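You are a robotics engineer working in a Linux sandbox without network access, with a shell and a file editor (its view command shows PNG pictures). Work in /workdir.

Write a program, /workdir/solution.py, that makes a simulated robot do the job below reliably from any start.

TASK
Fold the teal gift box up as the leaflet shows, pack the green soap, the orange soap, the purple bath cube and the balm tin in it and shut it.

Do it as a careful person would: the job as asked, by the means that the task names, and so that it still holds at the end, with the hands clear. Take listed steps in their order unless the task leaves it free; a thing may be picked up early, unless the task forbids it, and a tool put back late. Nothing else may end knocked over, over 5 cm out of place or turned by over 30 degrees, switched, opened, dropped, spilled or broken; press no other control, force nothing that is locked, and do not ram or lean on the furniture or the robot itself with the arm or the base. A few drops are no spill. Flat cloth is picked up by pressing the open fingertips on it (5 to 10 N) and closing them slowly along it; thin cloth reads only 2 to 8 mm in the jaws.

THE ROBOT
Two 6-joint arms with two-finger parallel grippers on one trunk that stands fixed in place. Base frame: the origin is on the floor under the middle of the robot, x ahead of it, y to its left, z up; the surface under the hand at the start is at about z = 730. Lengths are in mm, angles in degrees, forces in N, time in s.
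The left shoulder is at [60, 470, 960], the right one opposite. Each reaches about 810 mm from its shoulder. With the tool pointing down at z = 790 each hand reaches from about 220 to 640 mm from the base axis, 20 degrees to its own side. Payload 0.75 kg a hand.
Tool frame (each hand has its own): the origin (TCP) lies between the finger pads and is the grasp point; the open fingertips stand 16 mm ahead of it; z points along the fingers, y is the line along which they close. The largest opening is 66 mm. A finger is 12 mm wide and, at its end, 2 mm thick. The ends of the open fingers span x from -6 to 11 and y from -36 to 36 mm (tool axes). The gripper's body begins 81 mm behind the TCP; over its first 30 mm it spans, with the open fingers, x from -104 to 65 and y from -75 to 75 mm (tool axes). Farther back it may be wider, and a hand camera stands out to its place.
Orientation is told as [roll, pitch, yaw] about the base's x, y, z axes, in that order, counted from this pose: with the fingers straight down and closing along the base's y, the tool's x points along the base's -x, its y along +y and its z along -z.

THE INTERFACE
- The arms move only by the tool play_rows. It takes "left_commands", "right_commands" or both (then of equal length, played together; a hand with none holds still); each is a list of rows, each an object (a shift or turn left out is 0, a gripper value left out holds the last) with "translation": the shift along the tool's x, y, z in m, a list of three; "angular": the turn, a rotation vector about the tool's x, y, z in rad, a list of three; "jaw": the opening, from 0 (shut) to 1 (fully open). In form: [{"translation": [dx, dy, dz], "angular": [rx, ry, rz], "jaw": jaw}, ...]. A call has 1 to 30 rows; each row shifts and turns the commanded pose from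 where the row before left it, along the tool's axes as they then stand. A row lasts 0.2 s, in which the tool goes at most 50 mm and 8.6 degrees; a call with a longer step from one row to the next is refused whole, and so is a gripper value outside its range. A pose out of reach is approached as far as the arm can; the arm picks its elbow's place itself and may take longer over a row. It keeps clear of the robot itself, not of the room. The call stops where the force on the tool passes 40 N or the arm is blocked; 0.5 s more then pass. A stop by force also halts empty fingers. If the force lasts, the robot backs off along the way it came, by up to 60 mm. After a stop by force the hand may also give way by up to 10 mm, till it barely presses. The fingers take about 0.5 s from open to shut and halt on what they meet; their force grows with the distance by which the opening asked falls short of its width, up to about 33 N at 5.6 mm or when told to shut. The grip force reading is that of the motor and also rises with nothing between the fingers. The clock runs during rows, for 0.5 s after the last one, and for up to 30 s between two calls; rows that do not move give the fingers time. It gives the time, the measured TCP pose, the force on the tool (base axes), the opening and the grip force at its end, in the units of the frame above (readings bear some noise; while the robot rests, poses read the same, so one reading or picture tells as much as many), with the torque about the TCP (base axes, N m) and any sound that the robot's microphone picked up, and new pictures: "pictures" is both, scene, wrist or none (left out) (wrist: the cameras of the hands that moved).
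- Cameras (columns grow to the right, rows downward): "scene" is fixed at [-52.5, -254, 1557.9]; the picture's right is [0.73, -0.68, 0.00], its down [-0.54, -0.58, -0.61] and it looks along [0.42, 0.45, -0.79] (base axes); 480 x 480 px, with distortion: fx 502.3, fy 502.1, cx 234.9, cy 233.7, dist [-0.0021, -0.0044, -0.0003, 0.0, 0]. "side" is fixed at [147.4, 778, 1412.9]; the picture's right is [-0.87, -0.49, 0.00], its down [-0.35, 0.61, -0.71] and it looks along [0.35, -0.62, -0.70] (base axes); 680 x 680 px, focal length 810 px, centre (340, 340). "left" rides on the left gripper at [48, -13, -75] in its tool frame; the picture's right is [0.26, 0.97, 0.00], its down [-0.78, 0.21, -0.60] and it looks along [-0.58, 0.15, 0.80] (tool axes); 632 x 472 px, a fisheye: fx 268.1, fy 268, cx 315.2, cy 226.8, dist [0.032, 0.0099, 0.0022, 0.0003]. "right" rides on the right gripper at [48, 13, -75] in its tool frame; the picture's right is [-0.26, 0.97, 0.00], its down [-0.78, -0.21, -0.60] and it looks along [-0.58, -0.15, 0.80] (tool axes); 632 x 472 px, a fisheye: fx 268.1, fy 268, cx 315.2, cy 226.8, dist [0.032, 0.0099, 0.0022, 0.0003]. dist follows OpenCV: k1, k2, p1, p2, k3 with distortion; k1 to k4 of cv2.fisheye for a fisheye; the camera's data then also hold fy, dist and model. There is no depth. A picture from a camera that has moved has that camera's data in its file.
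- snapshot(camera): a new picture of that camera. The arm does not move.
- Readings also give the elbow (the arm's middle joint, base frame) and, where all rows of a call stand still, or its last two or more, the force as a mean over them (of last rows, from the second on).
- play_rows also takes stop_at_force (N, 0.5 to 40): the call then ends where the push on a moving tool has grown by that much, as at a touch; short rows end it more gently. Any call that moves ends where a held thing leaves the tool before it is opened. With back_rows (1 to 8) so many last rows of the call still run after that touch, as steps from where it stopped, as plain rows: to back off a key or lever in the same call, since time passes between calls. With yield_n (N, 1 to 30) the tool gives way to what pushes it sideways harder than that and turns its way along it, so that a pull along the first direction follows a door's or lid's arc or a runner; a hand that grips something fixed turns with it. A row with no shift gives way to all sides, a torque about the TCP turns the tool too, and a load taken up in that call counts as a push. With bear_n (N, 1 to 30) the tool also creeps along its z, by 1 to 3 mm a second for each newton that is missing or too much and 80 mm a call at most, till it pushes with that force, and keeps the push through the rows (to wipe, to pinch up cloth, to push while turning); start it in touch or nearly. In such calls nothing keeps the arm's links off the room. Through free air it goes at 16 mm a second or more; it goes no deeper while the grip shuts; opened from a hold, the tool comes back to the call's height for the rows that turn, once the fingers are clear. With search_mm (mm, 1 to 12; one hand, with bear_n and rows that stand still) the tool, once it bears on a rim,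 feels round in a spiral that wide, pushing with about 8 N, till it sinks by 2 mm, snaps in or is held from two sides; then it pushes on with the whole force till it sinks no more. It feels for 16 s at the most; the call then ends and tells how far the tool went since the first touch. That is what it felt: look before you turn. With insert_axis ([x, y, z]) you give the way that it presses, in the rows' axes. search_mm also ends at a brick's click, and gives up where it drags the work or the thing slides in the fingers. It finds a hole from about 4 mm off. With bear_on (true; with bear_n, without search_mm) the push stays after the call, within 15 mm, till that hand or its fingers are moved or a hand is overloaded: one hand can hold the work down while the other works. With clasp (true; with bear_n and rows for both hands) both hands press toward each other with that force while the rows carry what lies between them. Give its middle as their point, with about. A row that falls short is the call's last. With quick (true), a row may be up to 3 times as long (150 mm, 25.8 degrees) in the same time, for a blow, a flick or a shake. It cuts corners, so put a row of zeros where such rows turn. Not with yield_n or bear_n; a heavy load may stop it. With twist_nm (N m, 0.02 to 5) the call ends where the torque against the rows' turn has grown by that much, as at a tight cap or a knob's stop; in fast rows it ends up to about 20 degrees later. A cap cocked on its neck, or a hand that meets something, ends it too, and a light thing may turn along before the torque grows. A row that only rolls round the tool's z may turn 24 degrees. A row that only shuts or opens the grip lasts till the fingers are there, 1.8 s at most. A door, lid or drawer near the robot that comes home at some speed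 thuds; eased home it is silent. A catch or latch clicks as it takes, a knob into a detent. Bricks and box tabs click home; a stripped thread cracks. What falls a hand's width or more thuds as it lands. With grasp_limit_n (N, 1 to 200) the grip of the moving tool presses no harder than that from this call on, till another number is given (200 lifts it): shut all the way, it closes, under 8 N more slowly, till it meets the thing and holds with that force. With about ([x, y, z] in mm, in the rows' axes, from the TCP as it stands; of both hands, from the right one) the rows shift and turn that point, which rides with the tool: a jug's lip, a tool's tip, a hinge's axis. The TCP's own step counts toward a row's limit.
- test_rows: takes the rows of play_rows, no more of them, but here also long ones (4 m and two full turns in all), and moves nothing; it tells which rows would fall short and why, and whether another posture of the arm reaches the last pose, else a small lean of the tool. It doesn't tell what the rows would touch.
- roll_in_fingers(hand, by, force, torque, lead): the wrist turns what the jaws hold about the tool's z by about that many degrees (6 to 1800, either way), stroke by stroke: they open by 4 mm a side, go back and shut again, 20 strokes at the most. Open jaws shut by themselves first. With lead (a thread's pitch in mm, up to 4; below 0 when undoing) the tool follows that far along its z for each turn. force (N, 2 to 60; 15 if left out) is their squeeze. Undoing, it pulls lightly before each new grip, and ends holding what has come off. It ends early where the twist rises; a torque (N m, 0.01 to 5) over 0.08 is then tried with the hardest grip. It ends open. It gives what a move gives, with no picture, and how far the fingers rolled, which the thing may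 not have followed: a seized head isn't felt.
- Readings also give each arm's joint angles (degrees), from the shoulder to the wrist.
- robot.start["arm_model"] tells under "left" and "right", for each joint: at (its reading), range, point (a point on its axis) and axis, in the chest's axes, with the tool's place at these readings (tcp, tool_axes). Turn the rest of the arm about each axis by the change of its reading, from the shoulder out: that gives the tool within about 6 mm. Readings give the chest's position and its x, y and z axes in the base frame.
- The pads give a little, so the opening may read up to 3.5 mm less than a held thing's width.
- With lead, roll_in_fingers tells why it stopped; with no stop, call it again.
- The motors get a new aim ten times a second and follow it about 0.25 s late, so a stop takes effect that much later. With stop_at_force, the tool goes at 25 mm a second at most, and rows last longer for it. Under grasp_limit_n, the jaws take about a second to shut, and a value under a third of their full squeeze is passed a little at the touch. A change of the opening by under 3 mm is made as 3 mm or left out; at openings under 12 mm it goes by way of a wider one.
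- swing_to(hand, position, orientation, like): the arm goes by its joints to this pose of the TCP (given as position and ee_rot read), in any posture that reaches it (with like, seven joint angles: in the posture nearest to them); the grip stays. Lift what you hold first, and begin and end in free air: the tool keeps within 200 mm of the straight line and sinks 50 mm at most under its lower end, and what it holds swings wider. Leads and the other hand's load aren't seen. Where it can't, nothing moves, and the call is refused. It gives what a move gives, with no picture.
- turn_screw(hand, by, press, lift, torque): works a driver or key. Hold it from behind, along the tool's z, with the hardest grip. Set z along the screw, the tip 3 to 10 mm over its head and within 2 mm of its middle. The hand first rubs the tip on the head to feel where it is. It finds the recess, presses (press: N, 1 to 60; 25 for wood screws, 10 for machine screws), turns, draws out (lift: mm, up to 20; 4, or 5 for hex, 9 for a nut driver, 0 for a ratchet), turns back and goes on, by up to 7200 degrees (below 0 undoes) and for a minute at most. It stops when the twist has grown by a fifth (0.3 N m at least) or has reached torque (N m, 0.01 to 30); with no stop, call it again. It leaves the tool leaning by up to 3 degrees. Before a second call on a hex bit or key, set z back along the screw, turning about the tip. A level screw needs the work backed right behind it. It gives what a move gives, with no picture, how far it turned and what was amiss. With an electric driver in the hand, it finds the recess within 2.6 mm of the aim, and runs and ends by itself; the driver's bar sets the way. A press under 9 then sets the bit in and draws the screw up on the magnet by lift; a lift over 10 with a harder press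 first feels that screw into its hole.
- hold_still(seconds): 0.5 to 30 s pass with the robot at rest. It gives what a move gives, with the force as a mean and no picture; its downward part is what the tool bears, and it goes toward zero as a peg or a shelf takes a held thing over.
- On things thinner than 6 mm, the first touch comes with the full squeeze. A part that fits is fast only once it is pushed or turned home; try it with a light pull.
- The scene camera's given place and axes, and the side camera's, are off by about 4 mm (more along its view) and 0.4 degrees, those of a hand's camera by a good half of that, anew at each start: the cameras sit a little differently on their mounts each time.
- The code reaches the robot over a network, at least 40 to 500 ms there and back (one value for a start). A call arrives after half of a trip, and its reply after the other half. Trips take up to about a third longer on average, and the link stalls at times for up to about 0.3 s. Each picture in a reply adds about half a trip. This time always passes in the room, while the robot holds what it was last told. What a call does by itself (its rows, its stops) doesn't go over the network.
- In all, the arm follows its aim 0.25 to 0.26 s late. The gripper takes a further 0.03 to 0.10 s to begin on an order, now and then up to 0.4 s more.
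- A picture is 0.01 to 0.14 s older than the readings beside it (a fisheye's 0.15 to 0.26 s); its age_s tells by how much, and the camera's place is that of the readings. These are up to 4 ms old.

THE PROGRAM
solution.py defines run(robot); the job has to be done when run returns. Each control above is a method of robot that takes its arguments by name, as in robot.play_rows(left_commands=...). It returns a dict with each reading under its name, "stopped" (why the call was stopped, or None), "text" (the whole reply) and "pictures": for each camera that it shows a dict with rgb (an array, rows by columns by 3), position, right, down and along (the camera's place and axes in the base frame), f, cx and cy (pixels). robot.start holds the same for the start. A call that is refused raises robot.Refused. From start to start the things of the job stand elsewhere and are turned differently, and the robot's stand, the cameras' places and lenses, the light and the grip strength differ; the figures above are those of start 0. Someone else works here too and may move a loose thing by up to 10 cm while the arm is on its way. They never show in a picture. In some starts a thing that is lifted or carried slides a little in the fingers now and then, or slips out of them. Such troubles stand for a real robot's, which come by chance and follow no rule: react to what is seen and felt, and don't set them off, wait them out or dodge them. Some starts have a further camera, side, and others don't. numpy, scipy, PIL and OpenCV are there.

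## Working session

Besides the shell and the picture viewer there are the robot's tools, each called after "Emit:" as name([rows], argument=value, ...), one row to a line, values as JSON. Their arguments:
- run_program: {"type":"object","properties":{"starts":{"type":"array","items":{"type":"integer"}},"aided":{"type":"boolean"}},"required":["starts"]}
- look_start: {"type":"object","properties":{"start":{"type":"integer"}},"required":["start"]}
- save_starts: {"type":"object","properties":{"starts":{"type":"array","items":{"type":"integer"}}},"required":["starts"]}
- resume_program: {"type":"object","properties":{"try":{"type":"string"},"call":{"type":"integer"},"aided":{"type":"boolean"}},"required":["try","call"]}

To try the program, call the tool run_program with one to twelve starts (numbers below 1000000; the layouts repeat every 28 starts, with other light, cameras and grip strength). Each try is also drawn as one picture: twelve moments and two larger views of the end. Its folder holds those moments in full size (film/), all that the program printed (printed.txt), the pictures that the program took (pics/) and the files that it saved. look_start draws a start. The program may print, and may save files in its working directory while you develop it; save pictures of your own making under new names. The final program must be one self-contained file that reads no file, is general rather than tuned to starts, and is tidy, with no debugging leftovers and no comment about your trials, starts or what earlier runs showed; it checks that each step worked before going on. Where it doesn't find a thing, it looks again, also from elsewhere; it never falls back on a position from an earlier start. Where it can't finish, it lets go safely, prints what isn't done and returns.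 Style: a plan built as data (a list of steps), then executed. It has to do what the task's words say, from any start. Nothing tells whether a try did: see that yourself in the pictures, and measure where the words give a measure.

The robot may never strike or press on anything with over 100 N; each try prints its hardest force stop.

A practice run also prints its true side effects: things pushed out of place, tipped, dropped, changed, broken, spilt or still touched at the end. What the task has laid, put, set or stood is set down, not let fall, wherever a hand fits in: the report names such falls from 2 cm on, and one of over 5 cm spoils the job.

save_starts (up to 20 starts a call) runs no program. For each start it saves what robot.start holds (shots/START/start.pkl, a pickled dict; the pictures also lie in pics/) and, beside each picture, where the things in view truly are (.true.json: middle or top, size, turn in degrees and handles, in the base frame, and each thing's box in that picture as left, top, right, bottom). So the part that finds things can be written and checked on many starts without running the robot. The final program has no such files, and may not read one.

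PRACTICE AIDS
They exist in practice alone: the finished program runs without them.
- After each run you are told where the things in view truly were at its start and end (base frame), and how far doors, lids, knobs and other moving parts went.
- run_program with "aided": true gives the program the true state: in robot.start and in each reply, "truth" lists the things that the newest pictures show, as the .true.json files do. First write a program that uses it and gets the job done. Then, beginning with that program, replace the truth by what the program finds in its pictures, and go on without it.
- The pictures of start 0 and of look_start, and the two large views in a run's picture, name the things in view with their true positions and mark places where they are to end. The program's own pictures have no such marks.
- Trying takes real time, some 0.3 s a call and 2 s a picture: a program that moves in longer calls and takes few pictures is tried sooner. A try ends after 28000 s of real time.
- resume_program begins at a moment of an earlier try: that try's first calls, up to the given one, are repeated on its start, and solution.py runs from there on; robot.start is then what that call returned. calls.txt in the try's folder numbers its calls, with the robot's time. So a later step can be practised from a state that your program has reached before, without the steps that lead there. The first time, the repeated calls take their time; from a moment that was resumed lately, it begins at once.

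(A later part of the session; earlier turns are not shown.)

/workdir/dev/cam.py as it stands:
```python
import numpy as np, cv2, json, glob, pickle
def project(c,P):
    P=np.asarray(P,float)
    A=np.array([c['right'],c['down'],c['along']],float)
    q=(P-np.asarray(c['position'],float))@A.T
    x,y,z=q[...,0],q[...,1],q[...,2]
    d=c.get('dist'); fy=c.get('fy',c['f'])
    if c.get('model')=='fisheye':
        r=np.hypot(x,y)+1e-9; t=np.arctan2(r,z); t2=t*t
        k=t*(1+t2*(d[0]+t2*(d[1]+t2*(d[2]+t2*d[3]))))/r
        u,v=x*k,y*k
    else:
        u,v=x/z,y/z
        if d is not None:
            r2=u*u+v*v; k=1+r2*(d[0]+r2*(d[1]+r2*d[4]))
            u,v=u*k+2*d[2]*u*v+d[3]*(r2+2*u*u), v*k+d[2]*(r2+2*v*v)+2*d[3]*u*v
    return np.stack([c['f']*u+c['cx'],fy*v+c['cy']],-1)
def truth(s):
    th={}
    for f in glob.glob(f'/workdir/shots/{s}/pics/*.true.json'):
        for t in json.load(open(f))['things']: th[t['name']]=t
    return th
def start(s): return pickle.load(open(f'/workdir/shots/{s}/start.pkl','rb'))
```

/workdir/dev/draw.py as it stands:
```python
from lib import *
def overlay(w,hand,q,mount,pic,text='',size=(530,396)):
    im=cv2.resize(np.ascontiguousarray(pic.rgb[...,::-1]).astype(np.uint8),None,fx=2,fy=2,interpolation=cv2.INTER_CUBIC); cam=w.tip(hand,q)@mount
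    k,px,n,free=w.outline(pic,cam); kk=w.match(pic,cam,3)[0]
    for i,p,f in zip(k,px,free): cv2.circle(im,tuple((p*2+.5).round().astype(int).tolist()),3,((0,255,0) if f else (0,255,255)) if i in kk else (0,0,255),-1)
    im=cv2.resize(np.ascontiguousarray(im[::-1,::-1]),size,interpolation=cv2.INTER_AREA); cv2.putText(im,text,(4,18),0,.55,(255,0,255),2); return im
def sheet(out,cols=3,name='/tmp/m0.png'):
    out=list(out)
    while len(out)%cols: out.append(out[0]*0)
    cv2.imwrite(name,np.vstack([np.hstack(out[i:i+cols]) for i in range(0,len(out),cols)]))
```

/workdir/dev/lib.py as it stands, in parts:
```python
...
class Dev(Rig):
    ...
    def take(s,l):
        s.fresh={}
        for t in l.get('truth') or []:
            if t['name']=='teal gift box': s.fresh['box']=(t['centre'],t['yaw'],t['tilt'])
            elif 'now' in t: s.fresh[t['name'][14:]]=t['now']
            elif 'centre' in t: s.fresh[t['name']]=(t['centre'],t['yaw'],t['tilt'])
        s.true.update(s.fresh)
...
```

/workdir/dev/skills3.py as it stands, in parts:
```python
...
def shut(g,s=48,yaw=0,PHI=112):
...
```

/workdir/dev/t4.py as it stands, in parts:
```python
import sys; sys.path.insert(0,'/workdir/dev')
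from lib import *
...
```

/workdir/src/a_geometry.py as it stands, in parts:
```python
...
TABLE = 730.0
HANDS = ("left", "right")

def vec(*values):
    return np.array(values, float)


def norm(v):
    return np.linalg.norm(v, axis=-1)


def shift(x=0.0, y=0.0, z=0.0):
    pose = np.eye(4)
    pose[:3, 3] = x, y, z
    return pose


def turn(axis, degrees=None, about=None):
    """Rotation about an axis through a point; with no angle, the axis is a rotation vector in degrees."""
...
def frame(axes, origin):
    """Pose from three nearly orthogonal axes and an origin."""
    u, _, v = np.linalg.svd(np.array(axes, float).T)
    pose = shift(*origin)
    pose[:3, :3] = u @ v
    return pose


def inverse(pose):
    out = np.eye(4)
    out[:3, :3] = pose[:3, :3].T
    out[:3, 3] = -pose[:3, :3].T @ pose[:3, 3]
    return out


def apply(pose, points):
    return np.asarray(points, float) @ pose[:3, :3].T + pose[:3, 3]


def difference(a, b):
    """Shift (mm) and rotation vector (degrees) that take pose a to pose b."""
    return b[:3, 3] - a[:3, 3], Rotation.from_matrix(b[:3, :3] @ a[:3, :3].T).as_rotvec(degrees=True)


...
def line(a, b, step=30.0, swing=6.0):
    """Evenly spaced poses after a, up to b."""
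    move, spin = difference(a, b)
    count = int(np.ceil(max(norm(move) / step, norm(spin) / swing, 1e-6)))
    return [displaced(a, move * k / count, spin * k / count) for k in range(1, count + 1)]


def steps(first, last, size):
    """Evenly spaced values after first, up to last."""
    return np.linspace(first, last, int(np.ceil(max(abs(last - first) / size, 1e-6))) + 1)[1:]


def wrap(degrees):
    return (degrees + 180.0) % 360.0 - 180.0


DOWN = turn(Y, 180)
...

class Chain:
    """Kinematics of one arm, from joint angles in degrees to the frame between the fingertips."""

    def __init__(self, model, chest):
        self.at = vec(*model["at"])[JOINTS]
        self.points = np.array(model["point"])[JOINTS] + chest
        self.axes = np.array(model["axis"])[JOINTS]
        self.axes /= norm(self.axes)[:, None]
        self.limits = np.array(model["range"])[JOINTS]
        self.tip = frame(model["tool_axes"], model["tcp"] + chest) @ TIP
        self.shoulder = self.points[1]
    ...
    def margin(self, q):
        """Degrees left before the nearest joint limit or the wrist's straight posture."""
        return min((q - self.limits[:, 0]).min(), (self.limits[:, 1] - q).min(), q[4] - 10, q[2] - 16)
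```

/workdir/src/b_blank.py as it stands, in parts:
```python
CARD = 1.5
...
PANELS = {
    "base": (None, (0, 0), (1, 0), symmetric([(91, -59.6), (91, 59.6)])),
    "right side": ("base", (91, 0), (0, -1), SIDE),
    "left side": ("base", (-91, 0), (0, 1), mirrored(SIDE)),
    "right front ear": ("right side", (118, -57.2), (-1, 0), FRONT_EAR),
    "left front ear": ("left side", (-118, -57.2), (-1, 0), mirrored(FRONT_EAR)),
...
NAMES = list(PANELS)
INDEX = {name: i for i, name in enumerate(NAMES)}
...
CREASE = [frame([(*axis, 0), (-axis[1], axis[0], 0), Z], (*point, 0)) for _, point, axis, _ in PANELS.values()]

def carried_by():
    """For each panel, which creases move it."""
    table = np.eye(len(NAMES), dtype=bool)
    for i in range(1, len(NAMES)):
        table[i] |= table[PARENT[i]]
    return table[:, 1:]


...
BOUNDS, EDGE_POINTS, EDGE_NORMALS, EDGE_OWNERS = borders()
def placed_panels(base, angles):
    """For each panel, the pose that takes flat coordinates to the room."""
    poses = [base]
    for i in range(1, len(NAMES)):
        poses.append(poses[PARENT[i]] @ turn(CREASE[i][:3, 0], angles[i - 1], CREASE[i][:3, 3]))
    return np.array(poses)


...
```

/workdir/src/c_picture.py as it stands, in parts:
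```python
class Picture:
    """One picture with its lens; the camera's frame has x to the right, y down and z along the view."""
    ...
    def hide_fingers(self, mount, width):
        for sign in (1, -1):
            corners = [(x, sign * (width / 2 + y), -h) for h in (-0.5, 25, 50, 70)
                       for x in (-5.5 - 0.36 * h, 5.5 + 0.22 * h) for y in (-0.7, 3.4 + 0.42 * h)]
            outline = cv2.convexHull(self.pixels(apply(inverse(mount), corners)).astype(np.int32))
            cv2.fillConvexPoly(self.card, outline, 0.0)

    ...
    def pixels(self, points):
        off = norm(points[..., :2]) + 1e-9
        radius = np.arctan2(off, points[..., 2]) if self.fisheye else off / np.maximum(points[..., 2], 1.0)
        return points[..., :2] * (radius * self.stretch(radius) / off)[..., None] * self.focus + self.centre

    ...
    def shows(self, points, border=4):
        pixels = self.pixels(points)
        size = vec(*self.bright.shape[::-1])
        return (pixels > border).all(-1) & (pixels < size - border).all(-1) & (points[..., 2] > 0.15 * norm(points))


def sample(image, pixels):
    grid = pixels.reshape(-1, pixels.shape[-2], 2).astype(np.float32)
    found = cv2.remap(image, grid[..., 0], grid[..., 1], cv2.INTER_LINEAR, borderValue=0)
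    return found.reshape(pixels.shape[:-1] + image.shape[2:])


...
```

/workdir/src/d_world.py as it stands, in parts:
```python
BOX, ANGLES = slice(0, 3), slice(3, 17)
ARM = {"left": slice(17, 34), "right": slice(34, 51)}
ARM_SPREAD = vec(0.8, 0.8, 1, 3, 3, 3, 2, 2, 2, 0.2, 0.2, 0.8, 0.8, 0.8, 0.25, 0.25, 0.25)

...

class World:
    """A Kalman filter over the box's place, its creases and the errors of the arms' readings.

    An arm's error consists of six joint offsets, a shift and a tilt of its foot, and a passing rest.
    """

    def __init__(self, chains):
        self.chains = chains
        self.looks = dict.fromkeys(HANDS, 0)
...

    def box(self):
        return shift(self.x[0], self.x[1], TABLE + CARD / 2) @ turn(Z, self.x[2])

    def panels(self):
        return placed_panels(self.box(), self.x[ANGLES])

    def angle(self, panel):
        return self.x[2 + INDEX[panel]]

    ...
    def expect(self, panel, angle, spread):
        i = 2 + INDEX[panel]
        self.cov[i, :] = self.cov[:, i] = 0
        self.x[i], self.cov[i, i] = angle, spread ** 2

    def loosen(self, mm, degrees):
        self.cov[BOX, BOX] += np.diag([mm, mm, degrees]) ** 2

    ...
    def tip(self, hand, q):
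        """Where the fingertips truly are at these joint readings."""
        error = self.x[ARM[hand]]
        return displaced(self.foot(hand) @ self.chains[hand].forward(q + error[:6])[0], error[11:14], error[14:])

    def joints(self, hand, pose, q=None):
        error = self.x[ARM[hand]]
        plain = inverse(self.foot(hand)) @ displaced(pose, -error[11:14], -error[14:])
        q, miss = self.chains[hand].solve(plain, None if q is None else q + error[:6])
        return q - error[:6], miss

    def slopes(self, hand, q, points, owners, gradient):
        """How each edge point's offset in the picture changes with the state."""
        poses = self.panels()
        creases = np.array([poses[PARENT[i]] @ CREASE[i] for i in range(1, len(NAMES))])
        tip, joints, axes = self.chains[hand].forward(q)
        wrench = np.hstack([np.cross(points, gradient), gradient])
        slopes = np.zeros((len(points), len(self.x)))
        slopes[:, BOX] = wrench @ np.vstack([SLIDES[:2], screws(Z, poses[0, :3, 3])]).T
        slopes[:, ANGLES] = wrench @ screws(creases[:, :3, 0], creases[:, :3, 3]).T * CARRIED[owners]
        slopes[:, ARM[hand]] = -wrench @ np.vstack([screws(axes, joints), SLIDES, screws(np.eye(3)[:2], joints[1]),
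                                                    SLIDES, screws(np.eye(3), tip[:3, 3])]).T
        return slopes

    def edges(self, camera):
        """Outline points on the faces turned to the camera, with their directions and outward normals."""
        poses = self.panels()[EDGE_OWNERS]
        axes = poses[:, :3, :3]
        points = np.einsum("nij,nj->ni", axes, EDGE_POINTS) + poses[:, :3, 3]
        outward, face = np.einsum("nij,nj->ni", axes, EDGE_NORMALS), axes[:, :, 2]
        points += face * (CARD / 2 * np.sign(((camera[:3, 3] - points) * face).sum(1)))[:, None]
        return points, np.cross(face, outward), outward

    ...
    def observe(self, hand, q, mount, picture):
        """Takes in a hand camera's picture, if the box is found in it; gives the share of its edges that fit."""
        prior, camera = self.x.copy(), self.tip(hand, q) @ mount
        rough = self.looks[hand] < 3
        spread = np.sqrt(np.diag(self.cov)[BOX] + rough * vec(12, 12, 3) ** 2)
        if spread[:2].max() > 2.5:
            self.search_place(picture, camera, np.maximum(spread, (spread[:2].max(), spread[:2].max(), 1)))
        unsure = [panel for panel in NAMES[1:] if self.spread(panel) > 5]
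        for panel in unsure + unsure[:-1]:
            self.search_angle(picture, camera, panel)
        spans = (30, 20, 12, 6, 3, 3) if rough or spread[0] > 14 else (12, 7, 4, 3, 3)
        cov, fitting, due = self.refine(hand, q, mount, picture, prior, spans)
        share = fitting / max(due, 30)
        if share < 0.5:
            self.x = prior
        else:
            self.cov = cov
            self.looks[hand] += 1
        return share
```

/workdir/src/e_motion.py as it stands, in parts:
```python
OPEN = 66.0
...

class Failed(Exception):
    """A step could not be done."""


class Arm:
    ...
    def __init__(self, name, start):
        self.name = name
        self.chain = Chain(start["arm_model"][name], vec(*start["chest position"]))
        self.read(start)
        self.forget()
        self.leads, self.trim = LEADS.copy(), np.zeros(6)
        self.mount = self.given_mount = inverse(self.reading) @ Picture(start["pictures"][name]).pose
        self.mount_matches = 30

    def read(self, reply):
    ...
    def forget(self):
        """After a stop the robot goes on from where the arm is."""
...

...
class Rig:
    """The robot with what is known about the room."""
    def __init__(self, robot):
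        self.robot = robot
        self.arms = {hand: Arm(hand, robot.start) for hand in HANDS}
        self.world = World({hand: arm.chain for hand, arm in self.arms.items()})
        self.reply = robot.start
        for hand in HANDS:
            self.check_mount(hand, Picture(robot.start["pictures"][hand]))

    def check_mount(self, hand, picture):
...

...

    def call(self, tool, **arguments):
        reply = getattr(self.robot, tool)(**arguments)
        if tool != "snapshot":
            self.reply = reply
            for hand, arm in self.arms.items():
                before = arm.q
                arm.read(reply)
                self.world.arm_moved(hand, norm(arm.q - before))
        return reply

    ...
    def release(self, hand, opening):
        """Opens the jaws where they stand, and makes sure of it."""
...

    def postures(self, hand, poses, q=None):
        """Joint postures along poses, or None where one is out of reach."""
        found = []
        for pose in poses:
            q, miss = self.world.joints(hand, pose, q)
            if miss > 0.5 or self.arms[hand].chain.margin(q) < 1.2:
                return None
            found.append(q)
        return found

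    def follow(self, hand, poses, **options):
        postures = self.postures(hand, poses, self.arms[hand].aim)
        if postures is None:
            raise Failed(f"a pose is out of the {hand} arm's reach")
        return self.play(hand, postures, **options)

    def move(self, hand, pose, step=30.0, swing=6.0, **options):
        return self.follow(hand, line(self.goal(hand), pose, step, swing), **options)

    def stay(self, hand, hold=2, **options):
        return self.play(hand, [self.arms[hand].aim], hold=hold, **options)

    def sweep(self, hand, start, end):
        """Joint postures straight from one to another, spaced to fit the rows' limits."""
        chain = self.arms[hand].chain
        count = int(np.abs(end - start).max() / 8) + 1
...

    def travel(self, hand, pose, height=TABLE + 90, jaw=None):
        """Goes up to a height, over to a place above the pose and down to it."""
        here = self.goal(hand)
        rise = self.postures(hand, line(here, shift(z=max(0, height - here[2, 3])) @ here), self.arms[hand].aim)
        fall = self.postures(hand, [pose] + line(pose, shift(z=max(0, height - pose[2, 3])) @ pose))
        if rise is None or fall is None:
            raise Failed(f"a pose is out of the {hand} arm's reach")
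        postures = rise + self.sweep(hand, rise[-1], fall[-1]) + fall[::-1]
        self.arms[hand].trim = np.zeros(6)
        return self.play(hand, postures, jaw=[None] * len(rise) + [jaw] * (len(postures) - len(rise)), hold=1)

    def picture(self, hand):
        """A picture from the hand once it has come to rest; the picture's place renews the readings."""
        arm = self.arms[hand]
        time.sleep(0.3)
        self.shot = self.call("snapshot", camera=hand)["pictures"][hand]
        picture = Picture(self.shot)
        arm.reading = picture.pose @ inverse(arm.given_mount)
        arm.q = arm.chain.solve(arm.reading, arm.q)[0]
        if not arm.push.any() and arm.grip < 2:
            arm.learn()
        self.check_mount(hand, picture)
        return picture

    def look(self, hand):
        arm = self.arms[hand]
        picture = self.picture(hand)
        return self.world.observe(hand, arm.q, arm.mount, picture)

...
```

View /tmp/m0.png

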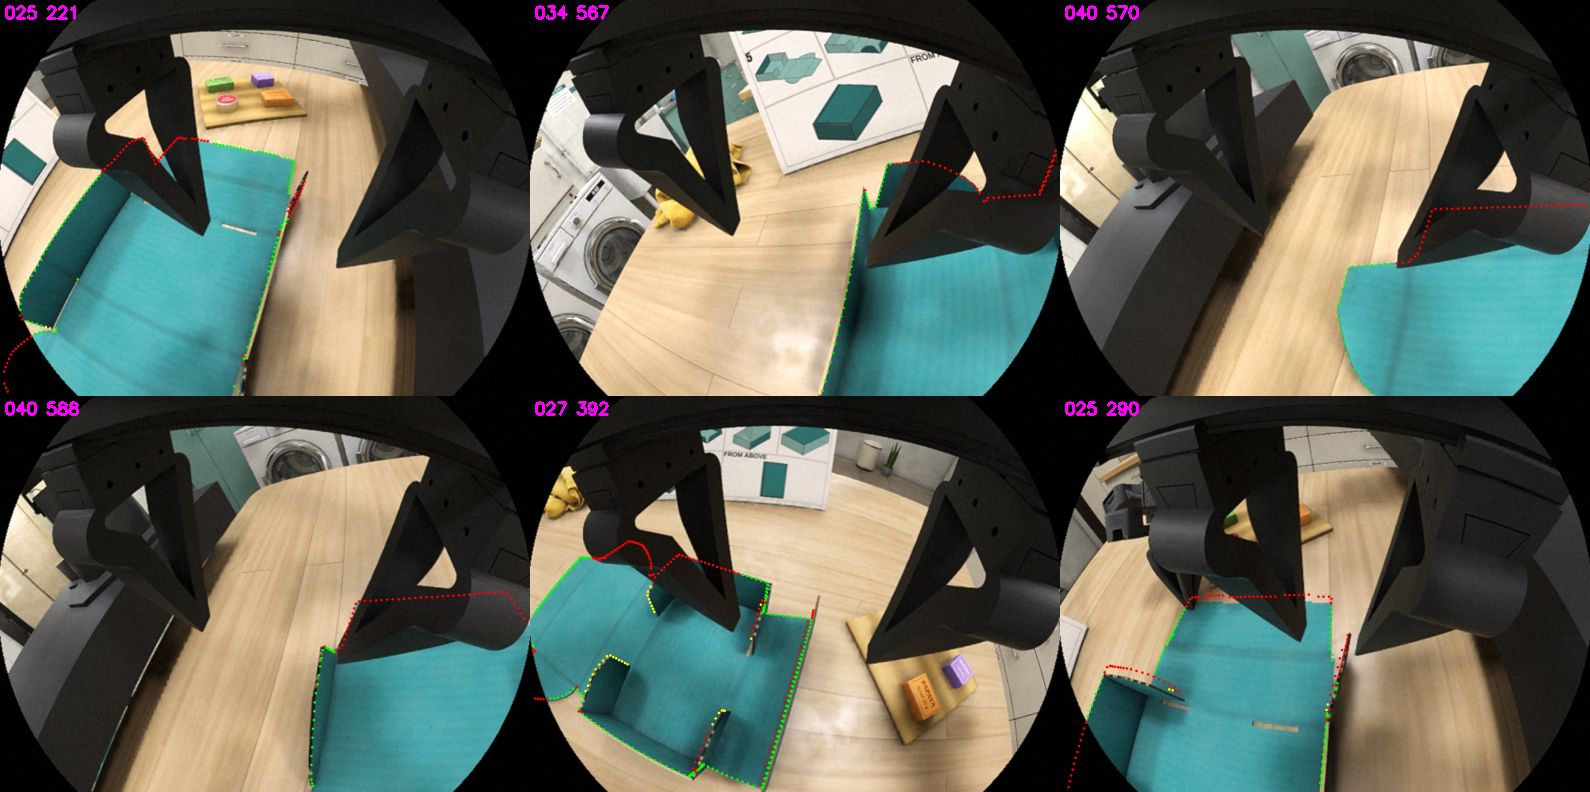

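```bash
cd /workdir; cat > src/f_survey.py <<'E'
CELL = 4.0
GRID = np.stack(np.meshgrid(np.arange(100, 760, CELL), np.arange(-560, 760, CELL), indexing="ij"), -1)
ITEM_HEIGHT, BOARD = 18.0, 8.0
# Length and width of each thing to be packed.
ITEMS = {"green soap": (50, 33), "orange soap": (50, 33), "purple bath cube": (36, 36), "balm tin": (37, 37)}


def from_above(view, image, z, grid=GRID):
    """An image of a view (a picture and its camera's pose), laid out on a level grid; 0 outside the picture."""
    picture, camera = view
    local = apply(inverse(camera), np.dstack([grid, np.full(grid.shape[:2], z)]))
    return sample(image, picture.pixels(local)) * picture.shows(local)


def find_blank(views):
    """Place and turn of the flat blank, and how much of its outline was seen."""
    card = np.clip(sum(from_above(view, view[0].card, TABLE) for view in views), -1, 1).astype(np.float32)
    best = (0.0, None)
    for yaw in range(-180, 180, 3):
        inside = np.zeros((151, 151), np.uint8)
        for *_, outline in PANELS.values():
            corners = np.array(outline) @ turn(Z, yaw)[:2, :2].T / CELL + 75
            cv2.fillConvexPoly(inside, corners[:, ::-1].round().astype(np.int32), 1)
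        near = cv2.dilate(inside, np.ones((15, 15), np.uint8))
        score = cv2.filter2D(card, -1, (2.0 * inside - near) / near.sum(), borderType=cv2.BORDER_CONSTANT)
        if score.max() > best[0]:
            best = (score.max(), vec(*GRID.reshape(-1, 2)[score.argmax()], yaw))
    return best


def likeness(picture, item):
    """How much each pixel has of an item's colour."""
    smooth = cv2.GaussianBlur(picture.rgb, (0, 0), 0.8)
    red, green, blue = np.moveaxis(smooth / (smooth.sum(2, keepdims=True) + 30), 2, 0)
    colour = {
        "green soap": (green - np.maximum(red, blue) + 0.01) / 0.09,
        "orange soap": np.minimum(red - green - 0.06, 2 * (green - blue)) / 0.12 * (smooth[..., 0] > 70),
        "purple bath cube": np.minimum(blue - green - 0.01, 5 * (red - green + 0.02)) / 0.09,
        "balm tin": (red - green - 3 * np.maximum(green - blue, 0) - 0.05) / 0.15,
    }[item]
    return np.clip(colour, 0, 1).astype(np.float32)


def find_item(views, item):
    """The likeliest place of an item within the arms' reach, and how clearly it stands out there."""
    total = 0
    for view in views:
        colour = from_above(view, likeness(view[0], item), TABLE + BOARD + ITEM_HEIGHT / 2)
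        contrast = cv2.GaussianBlur(colour, (0, 0), 3.0) - cv2.GaussianBlur(colour, (0, 0), 8.0)
        total = total + contrast - 0.5 * cv2.GaussianBlur(colour, (0, 0), 14.0)
    total = total * (GRID[..., 0] > 200) * (norm(GRID) < 700)
    return total.max(), GRID.reshape(-1, 2)[total.argmax()]


def map_clearance(views, box, items):
    """For each cell, the distance to the nearest thing that stands on the table."""
    distance = norm(GRID - box[:2, 3])
    bare, odd = np.zeros(GRID.shape[:2], bool), np.zeros(GRID.shape[:2], bool)
    for view in views:
        rgb = cv2.GaussianBlur(view[0].rgb, (0, 0), 1.0)
        warmth = from_above(view, (rgb[..., 0] - rgb[..., 2]) / (rgb[..., 0] + rgb[..., 2] + 10), TABLE)
        card = from_above(view, view[0].card, TABLE)
        ring = (card < -0.9) & (distance < 280)
        if ring.sum() > 200:
            wood = np.median(warmth[ring])
            usual = (warmth > 0.4 * wood) & (warmth < wood + 0.22)
            bare |= (card < -0.9) & usual | (card > 0.9) & (distance < 300)
            odd |= (card < -0.9) & ~usual
    blocked = (odd & ~bare & (GRID[..., 0] > 330)).astype(np.uint8)
    blocked = cv2.morphologyEx(blocked, cv2.MORPH_OPEN, np.ones((5, 5), np.uint8))
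    for place in items:
        blocked[norm(GRID - place) < 62] = 1
    blocked[GRID[..., 0] < 110] = 1
    return CELL * (cv2.distanceTransform(1 - blocked, cv2.DIST_L2, 5) - cv2.distanceTransform(blocked, cv2.DIST_L2, 5))
E
cat > dev/t5.py <<'E'
import sys; sys.path.insert(0,'/workdir/dev')
from draw import *
from cam import start,truth
out=[]
for s in range(28):
    d=start(s); t=truth(s); V={c:(lambda p:(p,p.pose))(Picture(d['pictures'][c])) for c in d['pictures']}; line_=f'{s}'
    for cams in(('scene','side','left','right'),('scene','left','right'),('scene',)):
        views=[V[c] for c in cams]; t0=time.time(); sc,x=find_blank(views); b=t['teal gift box']; e=x-(*b['centre'][:2],b['yaw']); line_+=f" | {sc:.2f} {norm(e[:2]):.0f} {wrap(e[2]):.0f};"
        P=[]
        for it in ITEMS:
            sc,p=find_item(views,it); P.append(p); er=norm(p-t[it]['centre'][:2]); line_+=f" {sc:.2f}"+(f'!{er:.0f}' if er>25 else '')
        if len(cams)==3:
            c=map_clearance(views,shift(*x[:2]),P); im=np.dstack([from_above(V['scene'],V['scene'][0].rgb[...,k],TABLE) for k in(2,1,0)]).astype(np.uint8); im[c<0]=im[c<0]//2+np.uint8((0,0,127)); im=np.ascontiguousarray(im[::-1,::-1]); cv2.putText(im,str(s),(2,14),0,.5,(255,0,255),2); out.append(im)
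    print(line_)
sheet(out,5)
E
python3 dev/t5.py
```

```text
0 | 0.86 5 -1; 1.69 1.01 1.43 1.25 | 0.79 13 -1; 1.20 0.77 0.93 1.04 | 0.85 16 -1; 0.54 0.32 0.50 0.36
1 | 0.90 5 -1; 1.15 0.66 1.13 0.60 | 0.86 9 2; 0.70 0.60 0.76 0.52 | 0.94 5 2; 0.52 0.35 0.45 0.25
2 | 0.93 2 1; 1.25 0.42 1.27 0.47 | 0.85 4 1; 0.77 0.54 0.82 0.48 | 0.94 4 1; 0.48 0.23 0.52 0.38
3 | 0.90 6 0; 1.08 0.47 1.00 0.57 | 0.86 5 0; 0.85 0.36!38 0.64 0.60 | 0.92 7 0; 0.50 0.24!30 0.44 0.36
4 | 0.92 3 -1; 1.10 0.60 0.70 0.40 | 0.90 1 -1; 0.74 0.29 0.49 0.29 | 0.93 5 -1; 0.49 0.36 0.39 0.17!127
5 | 0.93 9 -1; 1.54 0.85 1.81 0.89 | 0.92 9 -1; 1.15 0.73 1.35 0.80 | 0.94 13 -1; 0.51 0.21 0.55 0.37
6 | 0.89 5 1; 1.88 0.48 1.02 0.91 | 0.84 5 1; 1.44 0.34 0.55 0.82 | 0.88 1 1; 0.54 0.31 0.55 0.37
7 | 0.91 6 0; 1.25 0.67 0.89 0.69 | 0.89 2 0; 0.80 0.69 0.72 0.43 | 0.93 2 0; 0.54 0.29 0.51 0.31
8 | 0.85 7 0; 1.91 1.39 1.59 1.09 | 0.82 9 0; 1.39 1.09 1.10 0.85 | 0.83 7 0; 0.53 0.37 0.50 0.40
9 | 0.90 8 -2; 1.94 0.70 1.55 1.29 | 0.86 4 -2; 1.44 0.43 1.27 1.08 | 0.89 14 -2; 0.49 0.25!37 0.52 0.37
10 | 0.94 7 -1; 1.70 0.37 1.08 0.74 | 0.88 7 -1; 1.19 0.37 0.68 0.48 | 0.95 8 -1; 0.54 0.29!25 0.46 0.40
11 | 0.95 1 -1; 1.09 1.00 1.45 0.88 | 0.90 5 -1; 0.81 0.71 0.95 0.59 | 0.95 1 -1; 0.39 0.28 0.53 0.36
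12 | 0.91 3 0; 1.02 0.42 0.79 0.63 | 0.88 15 3; 0.77 0.39 0.42 0.36 | 0.96 6 0; 0.47 0.31 0.43 0.41
13 | 0.94 3 1; 1.37 0.54 1.11 0.79 | 0.86 14 1; 0.86 0.41 0.62 0.41 | 0.95 16 1; 0.50 0.34 0.52 0.39
14 | 0.93 5 -1; 1.93 1.00 1.61 1.25 | 0.88 12 -1; 1.43 0.78 1.19 1.01 | 0.93 3 2; 0.55 0.41 0.54 0.40
15 | 0.89 2 -1; 1.28 0.74 1.40 0.44!27 | 0.86 4 -1; 0.85 0.56 1.01 0.36 | 0.94 4 -1; 0.54 0.45 0.53 0.28
16 | 0.92 4 0; 1.89 0.74 1.77 0.84 | 0.91 8 0; 1.46 0.68 1.29 0.70 | 0.90 5 0; 0.53 0.28 0.48 0.26
17 | 0.93 4 1; 1.82 0.36 0.92 1.23 | 0.92 8 1; 1.41 0.52!28 0.70 0.84 | 0.95 13 1; 0.40 0.31 0.11 0.35
18 | 0.94 4 1; 1.98 1.14 1.40 1.20 | 0.88 6 1; 1.48 0.85 0.93 0.95 | 0.93 4 1; 0.54 0.34 0.41 0.39
19 | 0.92 3 -1; 1.66 0.82 0.64 1.19 | 0.84 16 -1; 1.22 0.58 0.38!35 0.94 | 0.79 5 -1; 0.54 0.41 0.30 0.38
20 | 0.93 4 -2; 1.18 0.76 0.93 1.42 | 0.88 8 -2; 0.64 0.53 0.41 1.10 | 0.87 4 -2; 0.47 0.24 0.42 0.41
21 | 0.94 2 -1; 1.85 0.92 1.40 0.72 | 0.92 4 -1; 1.34 0.58 0.97 0.64 | 0.93 7 -1; 0.55 0.40!27 0.47 0.35
22 | 0.90 1 0; 1.04 0.54 1.48 0.95 | 0.85 5 0; 0.55 0.57 1.05 0.86 | 0.85 1 0; 0.53 0.27 0.49 0.41
23 | 0.92 3 -1; 1.29 0.79 0.95 0.95 | 0.86 23 -4; 1.09!26 0.75 0.66!35 0.76!25 | 0.78 3 -1; 0.55 0.33 0.53 0.39
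24 | 0.94 4 -1; 1.64 0.56 1.68 0.73 | 0.78 9 2; 1.13 0.48 1.19 0.54 | 0.89 14 -1; 0.54 0.28 0.53 0.40
25 | 0.93 10 1; 1.20 0.58!26 1.05 0.58 | 0.87 14 1; 0.74 0.29!27 0.61 0.35 | 0.95 14 1; 0.52 0.40 0.49 0.31!25
26 | 0.89 10 2; 1.02 0.38 1.04 0.71 | 0.85 16 2; 0.83 0.36!41 0.83 0.45 | 0.87 19 -1; 0.55 0.23!38 0.54 0.40
27 | 0.94 10 2; 0.96 0.46 1.10 0.68 | 0.87 6 2; 0.85 0.18 0.78 0.59 | 0.94 6 2; 0.36 0.19 0.46 0.32
```

View /tmp/m0.png

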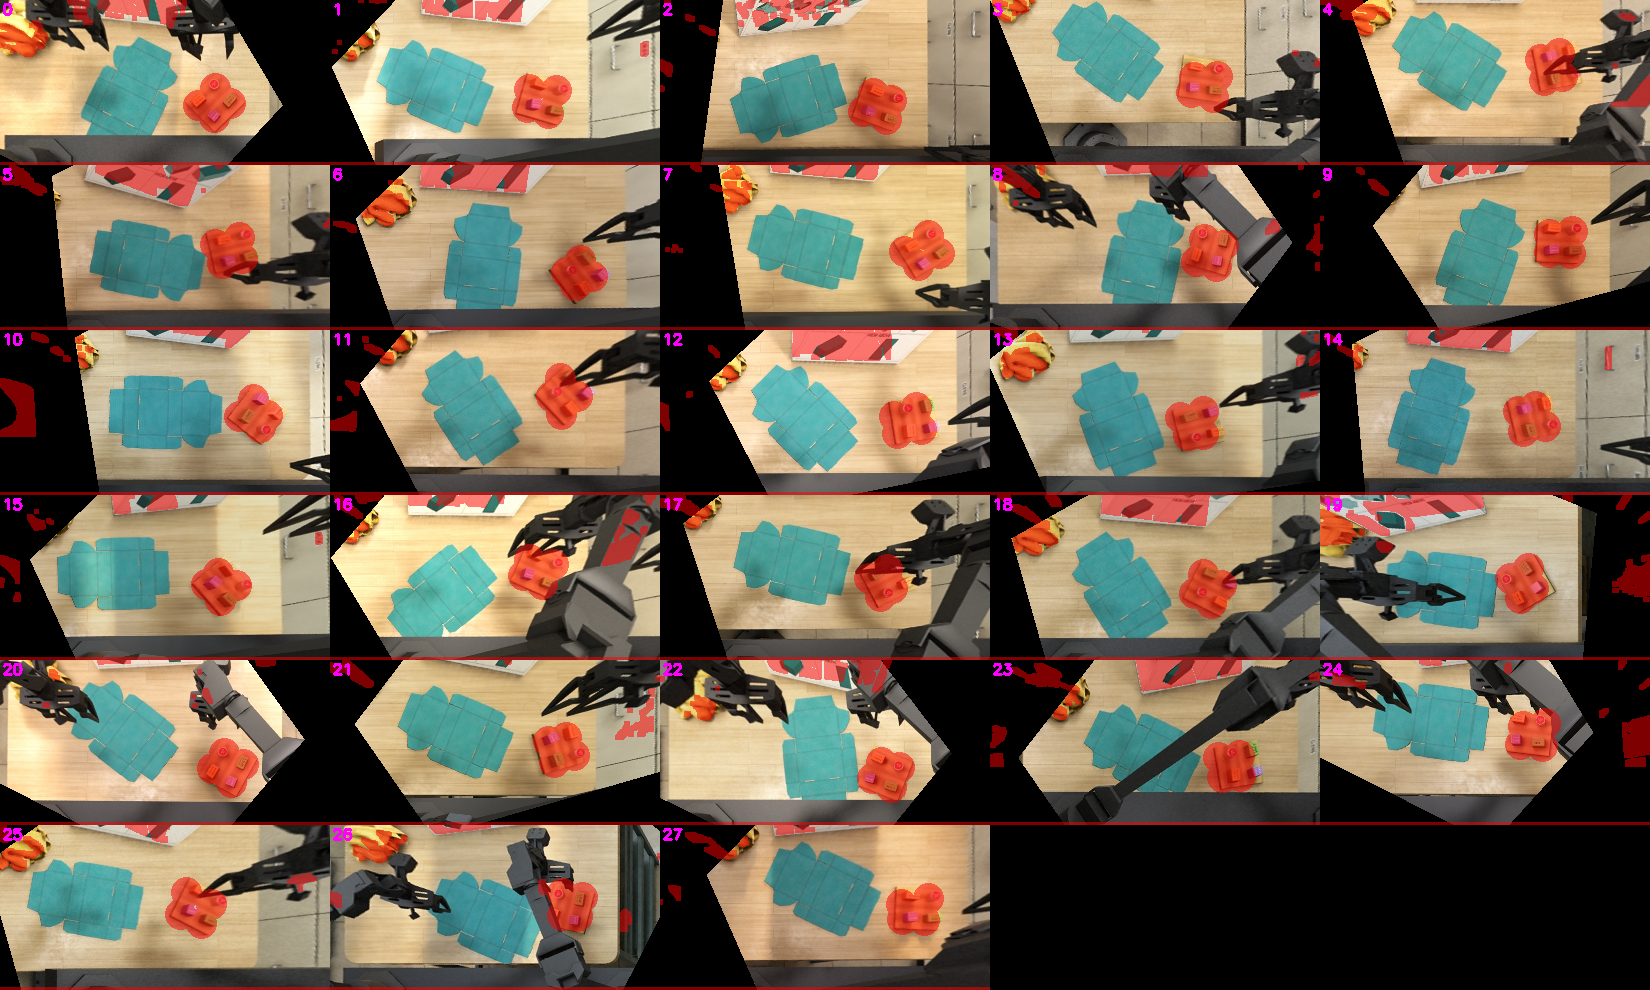

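```bash
cd /workdir; python3 - <<'E'
p='src/a_geometry.py'; s=open(p).read()
s=s.replace('HANDS = ("left", "right")','HANDS = LEFT, RIGHT = "left", "right"')
s=s.replace('''def shift(x=0.0''','''def sin(degrees):
    return np.sin(np.radians(degrees))


def cos(degrees):
    return np.cos(np.radians(degrees))


def polar(radius, degrees):
    """A point in the plane across the x axis, at an angle from y toward z."""
    return radius * vec(0, cos(degrees), sin(degrees))


def shift(x=0.0''')
s=s.replace('''

class Chain:''','''

def tool(x, y, z, yaw=0.0, lean_x=0.0, lean_y=0.0):
    """Fingertips at a point, pointing down, turned by yaw and with the wrist leaning toward x and y."""
    return shift(x, y, z) @ turn((-lean_y, lean_x, 0)) @ turn(Z, yaw) @ DOWN


class Chain:''')
open(p,'w').write(s)

p='src/b_blank.py'; s=open(p).read()
s=s.replace('''

def carried_by''','''
LENGTH = {name: apply(inverse(CREASE[INDEX[name]]), [(x, y, 0) for x, y in PANELS[name][3]])[:, 1].max() for name in NAMES}


def carried_by''')
s+='''

def edge_points(poses):
    return np.einsum("nij,nj->ni", poses[EDGE_OWNERS, :3, :3], EDGE_POINTS) + poses[EDGE_OWNERS, :3, 3]
'''
open(p,'w').write(s)

p='src/d_world.py'; s=open(p).read()
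s=s.replace('''        poses = self.panels()[EDGE_OWNERS]
        axes = poses[:, :3, :3]
        points = np.einsum("nij,nj->ni", axes, EDGE_POINTS) + poses[:, :3, 3]
''','''        poses = self.panels()
        points, axes = edge_points(poses), poses[EDGE_OWNERS, :3, :3]
''')
s=s.replace('''    def box(self):
        return shift(self.x[0], self.x[1], TABLE + CARD / 2) @ turn(Z, self.x[2])
''','''    def box(self):
        return lying(*self.x[BOX])

    def put(self, pose, mm, degrees):
        """Takes it that the box has been moved to about this pose."""
        self.x[BOX] = *pose[:2, 3], np.degrees(np.arctan2(pose[1, 0], pose[0, 0]))
        self.loosen(mm, degrees)
''')
s=s.replace('''class World:''','''def lying(x, y, yaw):
    return shift(x, y, TABLE + CARD / 2) @ turn(Z, yaw)


class World:''')
s=s.replace('''        if share < 0.5:
''','''        if share < FOUND:
''').replace('''ARM_SPREAD = ''','''FOUND = 0.55  # Share of the box's edges that a picture has to confirm.
ARM_SPREAD = ''')
s=s.replace('''    def loosen(self''','''    def doubt(self, degrees, *panels):
        for panel in panels:
            self.cov[2 + INDEX[panel], 2 + INDEX[panel]] += degrees ** 2

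    def loosen(self''')
open(p,'w').write(s)

p='src/e_motion.py'; s=open(p).read()
s=s.replace('''

class Failed(''','''
# Corners of the gripper's rail, camera and counterweight; below PLATFORM_TOP they keep beyond PLATFORM_EDGE.
BULK = np.array([(x, y, -h) for xs, ys, hs in (((-36, 28), (-77, 77), (92, 128)), ((-124, 63), (-25, 25), (100, 160)))
                 for x in xs for y in ys for h in hs], float)
PLATFORM_EDGE, PLATFORM_TOP = 190.0, 920.0


class Failed(''')
s=s.replace('''        self.reply = robot.start
''','''        self.clicks = 0
''')
s=s.replace('''    def call(self, tool, **arguments):
        reply = getattr(self.robot, tool)(**arguments)
        if tool != "snapshot":
            self.reply = reply
''','''    def call(self, control, **arguments):
        reply = getattr(self.robot, control)(**arguments)
        self.clicks += str(reply.get("heard")).count("click")
        if control != "snapshot":
''')
a=s.index('    def postures('); b=s.index('    def follow(')
s=s[:a]+'''    def reach(self, hand, poses, q=None):
        """Joint postures along poses, as far as the arm can take them."""
        found = []
        for pose in poses:
            q, miss = self.world.joints(hand, pose, q)
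            bulk = apply(pose, BULK)
            cramped = ((bulk[:, 0] < PLATFORM_EDGE) & (bulk[:, 2] < PLATFORM_TOP)).any()
            if miss > 0.5 or cramped or self.arms[hand].chain.margin(q) < 1.2:
                break
            found.append(q)
        return found

    def postures(self, hand, poses, q=None):
        found = self.reach(hand, poses, q)
        if len(found) < len(poses):
            raise Failed(f"a pose is out of the {hand} arm's reach")
        return found

    def effort(self, hand, poses):
        """How awkward it is to go to the first of these poses and through the rest; infinite if it can't be done."""
        arm, found = self.arms[hand], self.reach(hand, poses)
        if len(found) < len(poses):
            return np.inf
        tight = max(0.0, 9 - min(map(arm.chain.margin, found)))
        return np.abs(np.diff(found, axis=0)).sum() + 0.1 * np.abs(found[0] - arm.aim).sum() + 15 * tight

    def easiest(self, hand, options, poses):
        """Of options, each with its own cost, the one whose poses suit the arm best."""
        efforts = {option: cost + self.effort(hand, poses(option)) for option, cost in options.items()}
        if not np.isfinite(min(efforts.values())):
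            raise Failed(f"the work is out of the {hand} arm's reach")
        return min(efforts, key=efforts.get)

'''+s[b:]
s=s.replace('''        postures = self.postures(hand, poses, self.arms[hand].aim)
        if postures is None:
            raise Failed(f"a pose is out of the {hand} arm's reach")
        return self.play(hand, postures, **options)
''','''        """Runs through poses; fails if the arm is stopped on its way."""
        if not self.play(hand, self.postures(hand, poses, self.arms[hand].aim), **options):
            raise Failed(f"the {hand} arm was stopped")
''').replace('''        return self.follow(hand, line''','''        self.follow(hand, line''').replace('''        return self.play(hand, [self.arms[hand].aim], hold=hold, **options)
''','''        self.play(hand, [self.arms[hand].aim], hold=hold, **options)

    def wait(self, seconds):
        self.call("hold_still", seconds=seconds)
''')
a=s.index('    def travel('); b=s.index('    def picture(')
s=s[:a]+'''    def travel(self, hand, pose, height=100.0, jaw=None):
        """Goes up to a height over the table, across to a place above the pose and down to it."""
        arm, here = self.arms[hand], self.goal(hand)
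        rise, fall = (line(end, shift(z=max(0, TABLE + height - end[2, 3])) @ end) for end in (here, pose))
        rise = self.reach(hand, rise, arm.aim) or [arm.aim]
        last = self.postures(hand, [pose])
        fall = last + self.reach(hand, fall, last[0])
        postures = rise + self.sweep(hand, rise[-1], fall[-1]) + fall[::-1]
        arm.trim = np.zeros(6)
        if not self.play(hand, postures, jaw=[None] * len(rise) + [jaw] * (len(postures) - len(rise)), hold=1):
            raise Failed(f"the {hand} arm was stopped on its way")

    def withdraw(self, hand, back=0.0, height=120.0):
        """Eases off, draws the fingers back along themselves and lifts them, as far as the arm can."""
        here = self.goal(hand)
        out = shift(z=3) @ here @ shift(z=-back)
        poses = line(here, shift(z=3) @ here, 1.5) + line(shift(z=3) @ here, out, 15)
        poses += line(out, shift(z=max(0, TABLE + height - out[2, 3])) @ out)
        self.play(hand, self.reach(hand, poses, self.arms[hand].aim))

'''+s[b:]
a=s.index('    def look(')
s=s[:a]+'''    def view(self, hand):
        """A picture from the hand, with the camera's true pose."""
        picture = self.picture(hand)
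        return picture, self.tip(hand) @ self.arms[hand].mount

    def look(self, hand):
        """Measures the box from where the hand is; gives the view, or None if the box isn't found in it."""
        arm, picture = self.arms[hand], self.picture(hand)
        share = self.world.observe(hand, arm.q, arm.mount, picture)
        return (picture, self.tip(hand) @ arm.mount) if share >= FOUND else None

    def settle(self, hand, target, within=2.0, look=False):
        """Brings the tips to target(), which is worked out anew after a look."""
        arm = self.arms[hand]
        for attempt in range(4):
            self.move(hand, target(), step=10, hold=2)
            if look and attempt == 0:
                self.look(hand)
            move, spin = difference(self.tip(hand), target())
            if norm(move) < within and norm(spin) < 0.6 * within:
                return
            arm.trim = np.clip(arm.trim + 0.6 * (arm.aim - arm.q), -0.6, 0.6)
        if norm(move) > within + 5:
            raise Failed(f"the {hand} hand is held off its place")
'''
s=s.replace('''        self.shot = self.call("snapshot", camera=hand)["pictures"][hand]
        picture = Picture(self.shot)
''','''        picture = Picture(self.call("snapshot", camera=hand)["pictures"][hand])
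''').replace('''        self.check_mount(hand, picture)
        return picture
''','''        self.check_mount(hand, picture)
        picture.hide_fingers(arm.mount, arm.width)
        return picture
''').replace('''        self.clicks = 0
''','''        self.fixed_cameras = [name for name in robot.start["pictures"] if name not in HANDS]
        self.clearance, self.clicks, self.packed = None, 0, set()
''')
s=s.replace('''    def view(self, hand):''','''    def fixed_views(self):
        pictures = [Picture(self.call("snapshot", camera=name)["pictures"][name]) for name in self.fixed_cameras]
        return [(picture, picture.pose) for picture in pictures]

    def view(self, hand):''')
open(p,'w').write(s)
E
cat > src/g_handling.py <<'E'
PARKED = {LEFT: tool(330, 430, 930), RIGHT: tool(310, -290, 930)}
SIDES = ("right side", "left side")
LEANS = {(flip, pitch): 4 * abs(pitch) for flip in (0, 180) for pitch in (0, 13, -13, 20, -20)}

# Where the box's middle has to lie for each kind of work: the best place, the ranges of x and y,
# and points in the box's frame where a hand needs room on the table.
STATIONS = {
    "sides": ((422, 235), (402, 450), (170, 320), [(165, 0), (-165, 0)]),
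    "ears": ((395, 230), (365, 425), (190, 285), [(-55, -185), (74, -185)]),
    "front": ((335, 205), (315, 350), (175, 235), [(-50, -165), (0, -165)]),
    "wings": ((422, 175), (402, 450), (120, 240), [(160, 186), (0, 292)]),
    "packing": ((335, 105), (310, 355), (80, 175), [(-70, -70)]),
}


def over(y, z, flip, pitch=0.0, roll=0.0, opening=0.0):
    """In a crease's frame: jaws that close across the crease, the inner finger's tip at y and z."""
    return shift(0, y, z) @ turn(X, roll) @ shift(y=opening / 2) @ turn(Y, pitch) @ turn(Z, flip) @ DOWN


def park(rig, hand, height=130.0):
    if norm(rig.goal(hand)[:3, 3] - PARKED[hand][:3, 3]) > 30:
        rig.travel(hand, PARKED[hand], height, jaw=OPEN)


def hover(rig, hand, point, height, yaw=0.0, lean=0.0):
    """Takes the hand's camera to a height over a point, or as near to it as the arm can."""
    shoulder = rig.arms[hand].chain.shoulder[:2]
    for nearer in np.arange(0, 0.6, 0.04):
        place = point + nearer * (shoulder + (330, 0) - point)
        pose = shift(*place, TABLE + height) @ turn(Z, yaw) @ tool(48, 0, 0, 0, 0, lean)
        if rig.reach(hand, [pose]):
            return rig.travel(hand, pose, height, jaw=OPEN)
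    raise Failed(f"the {hand} camera can't be taken there")


def inspect(rig, y=0.0, height=165.0):
    """Measures the box from above; where it isn't found, looks again from higher up and searches more widely."""
    world = rig.world
    for higher, yaw, mm, degrees in ((0, 0, 0, 0), (40, 25, 14, 5), (80, -25, 35, 10), (80, 60, 35, 15)):
        world.loosen(mm, degrees)
        world.doubt(mm / 2, *(panel for panel in NAMES[1:] if world.spread(panel) > 2))
        hover(rig, LEFT, apply(world.box(), (0, y, 0))[:2], height + higher, yaw)
        view = rig.look(LEFT)
        if view:
            return view
    raise Failed("the box isn't found")


def approach(rig, hand, pose, jaw, height=100.0):
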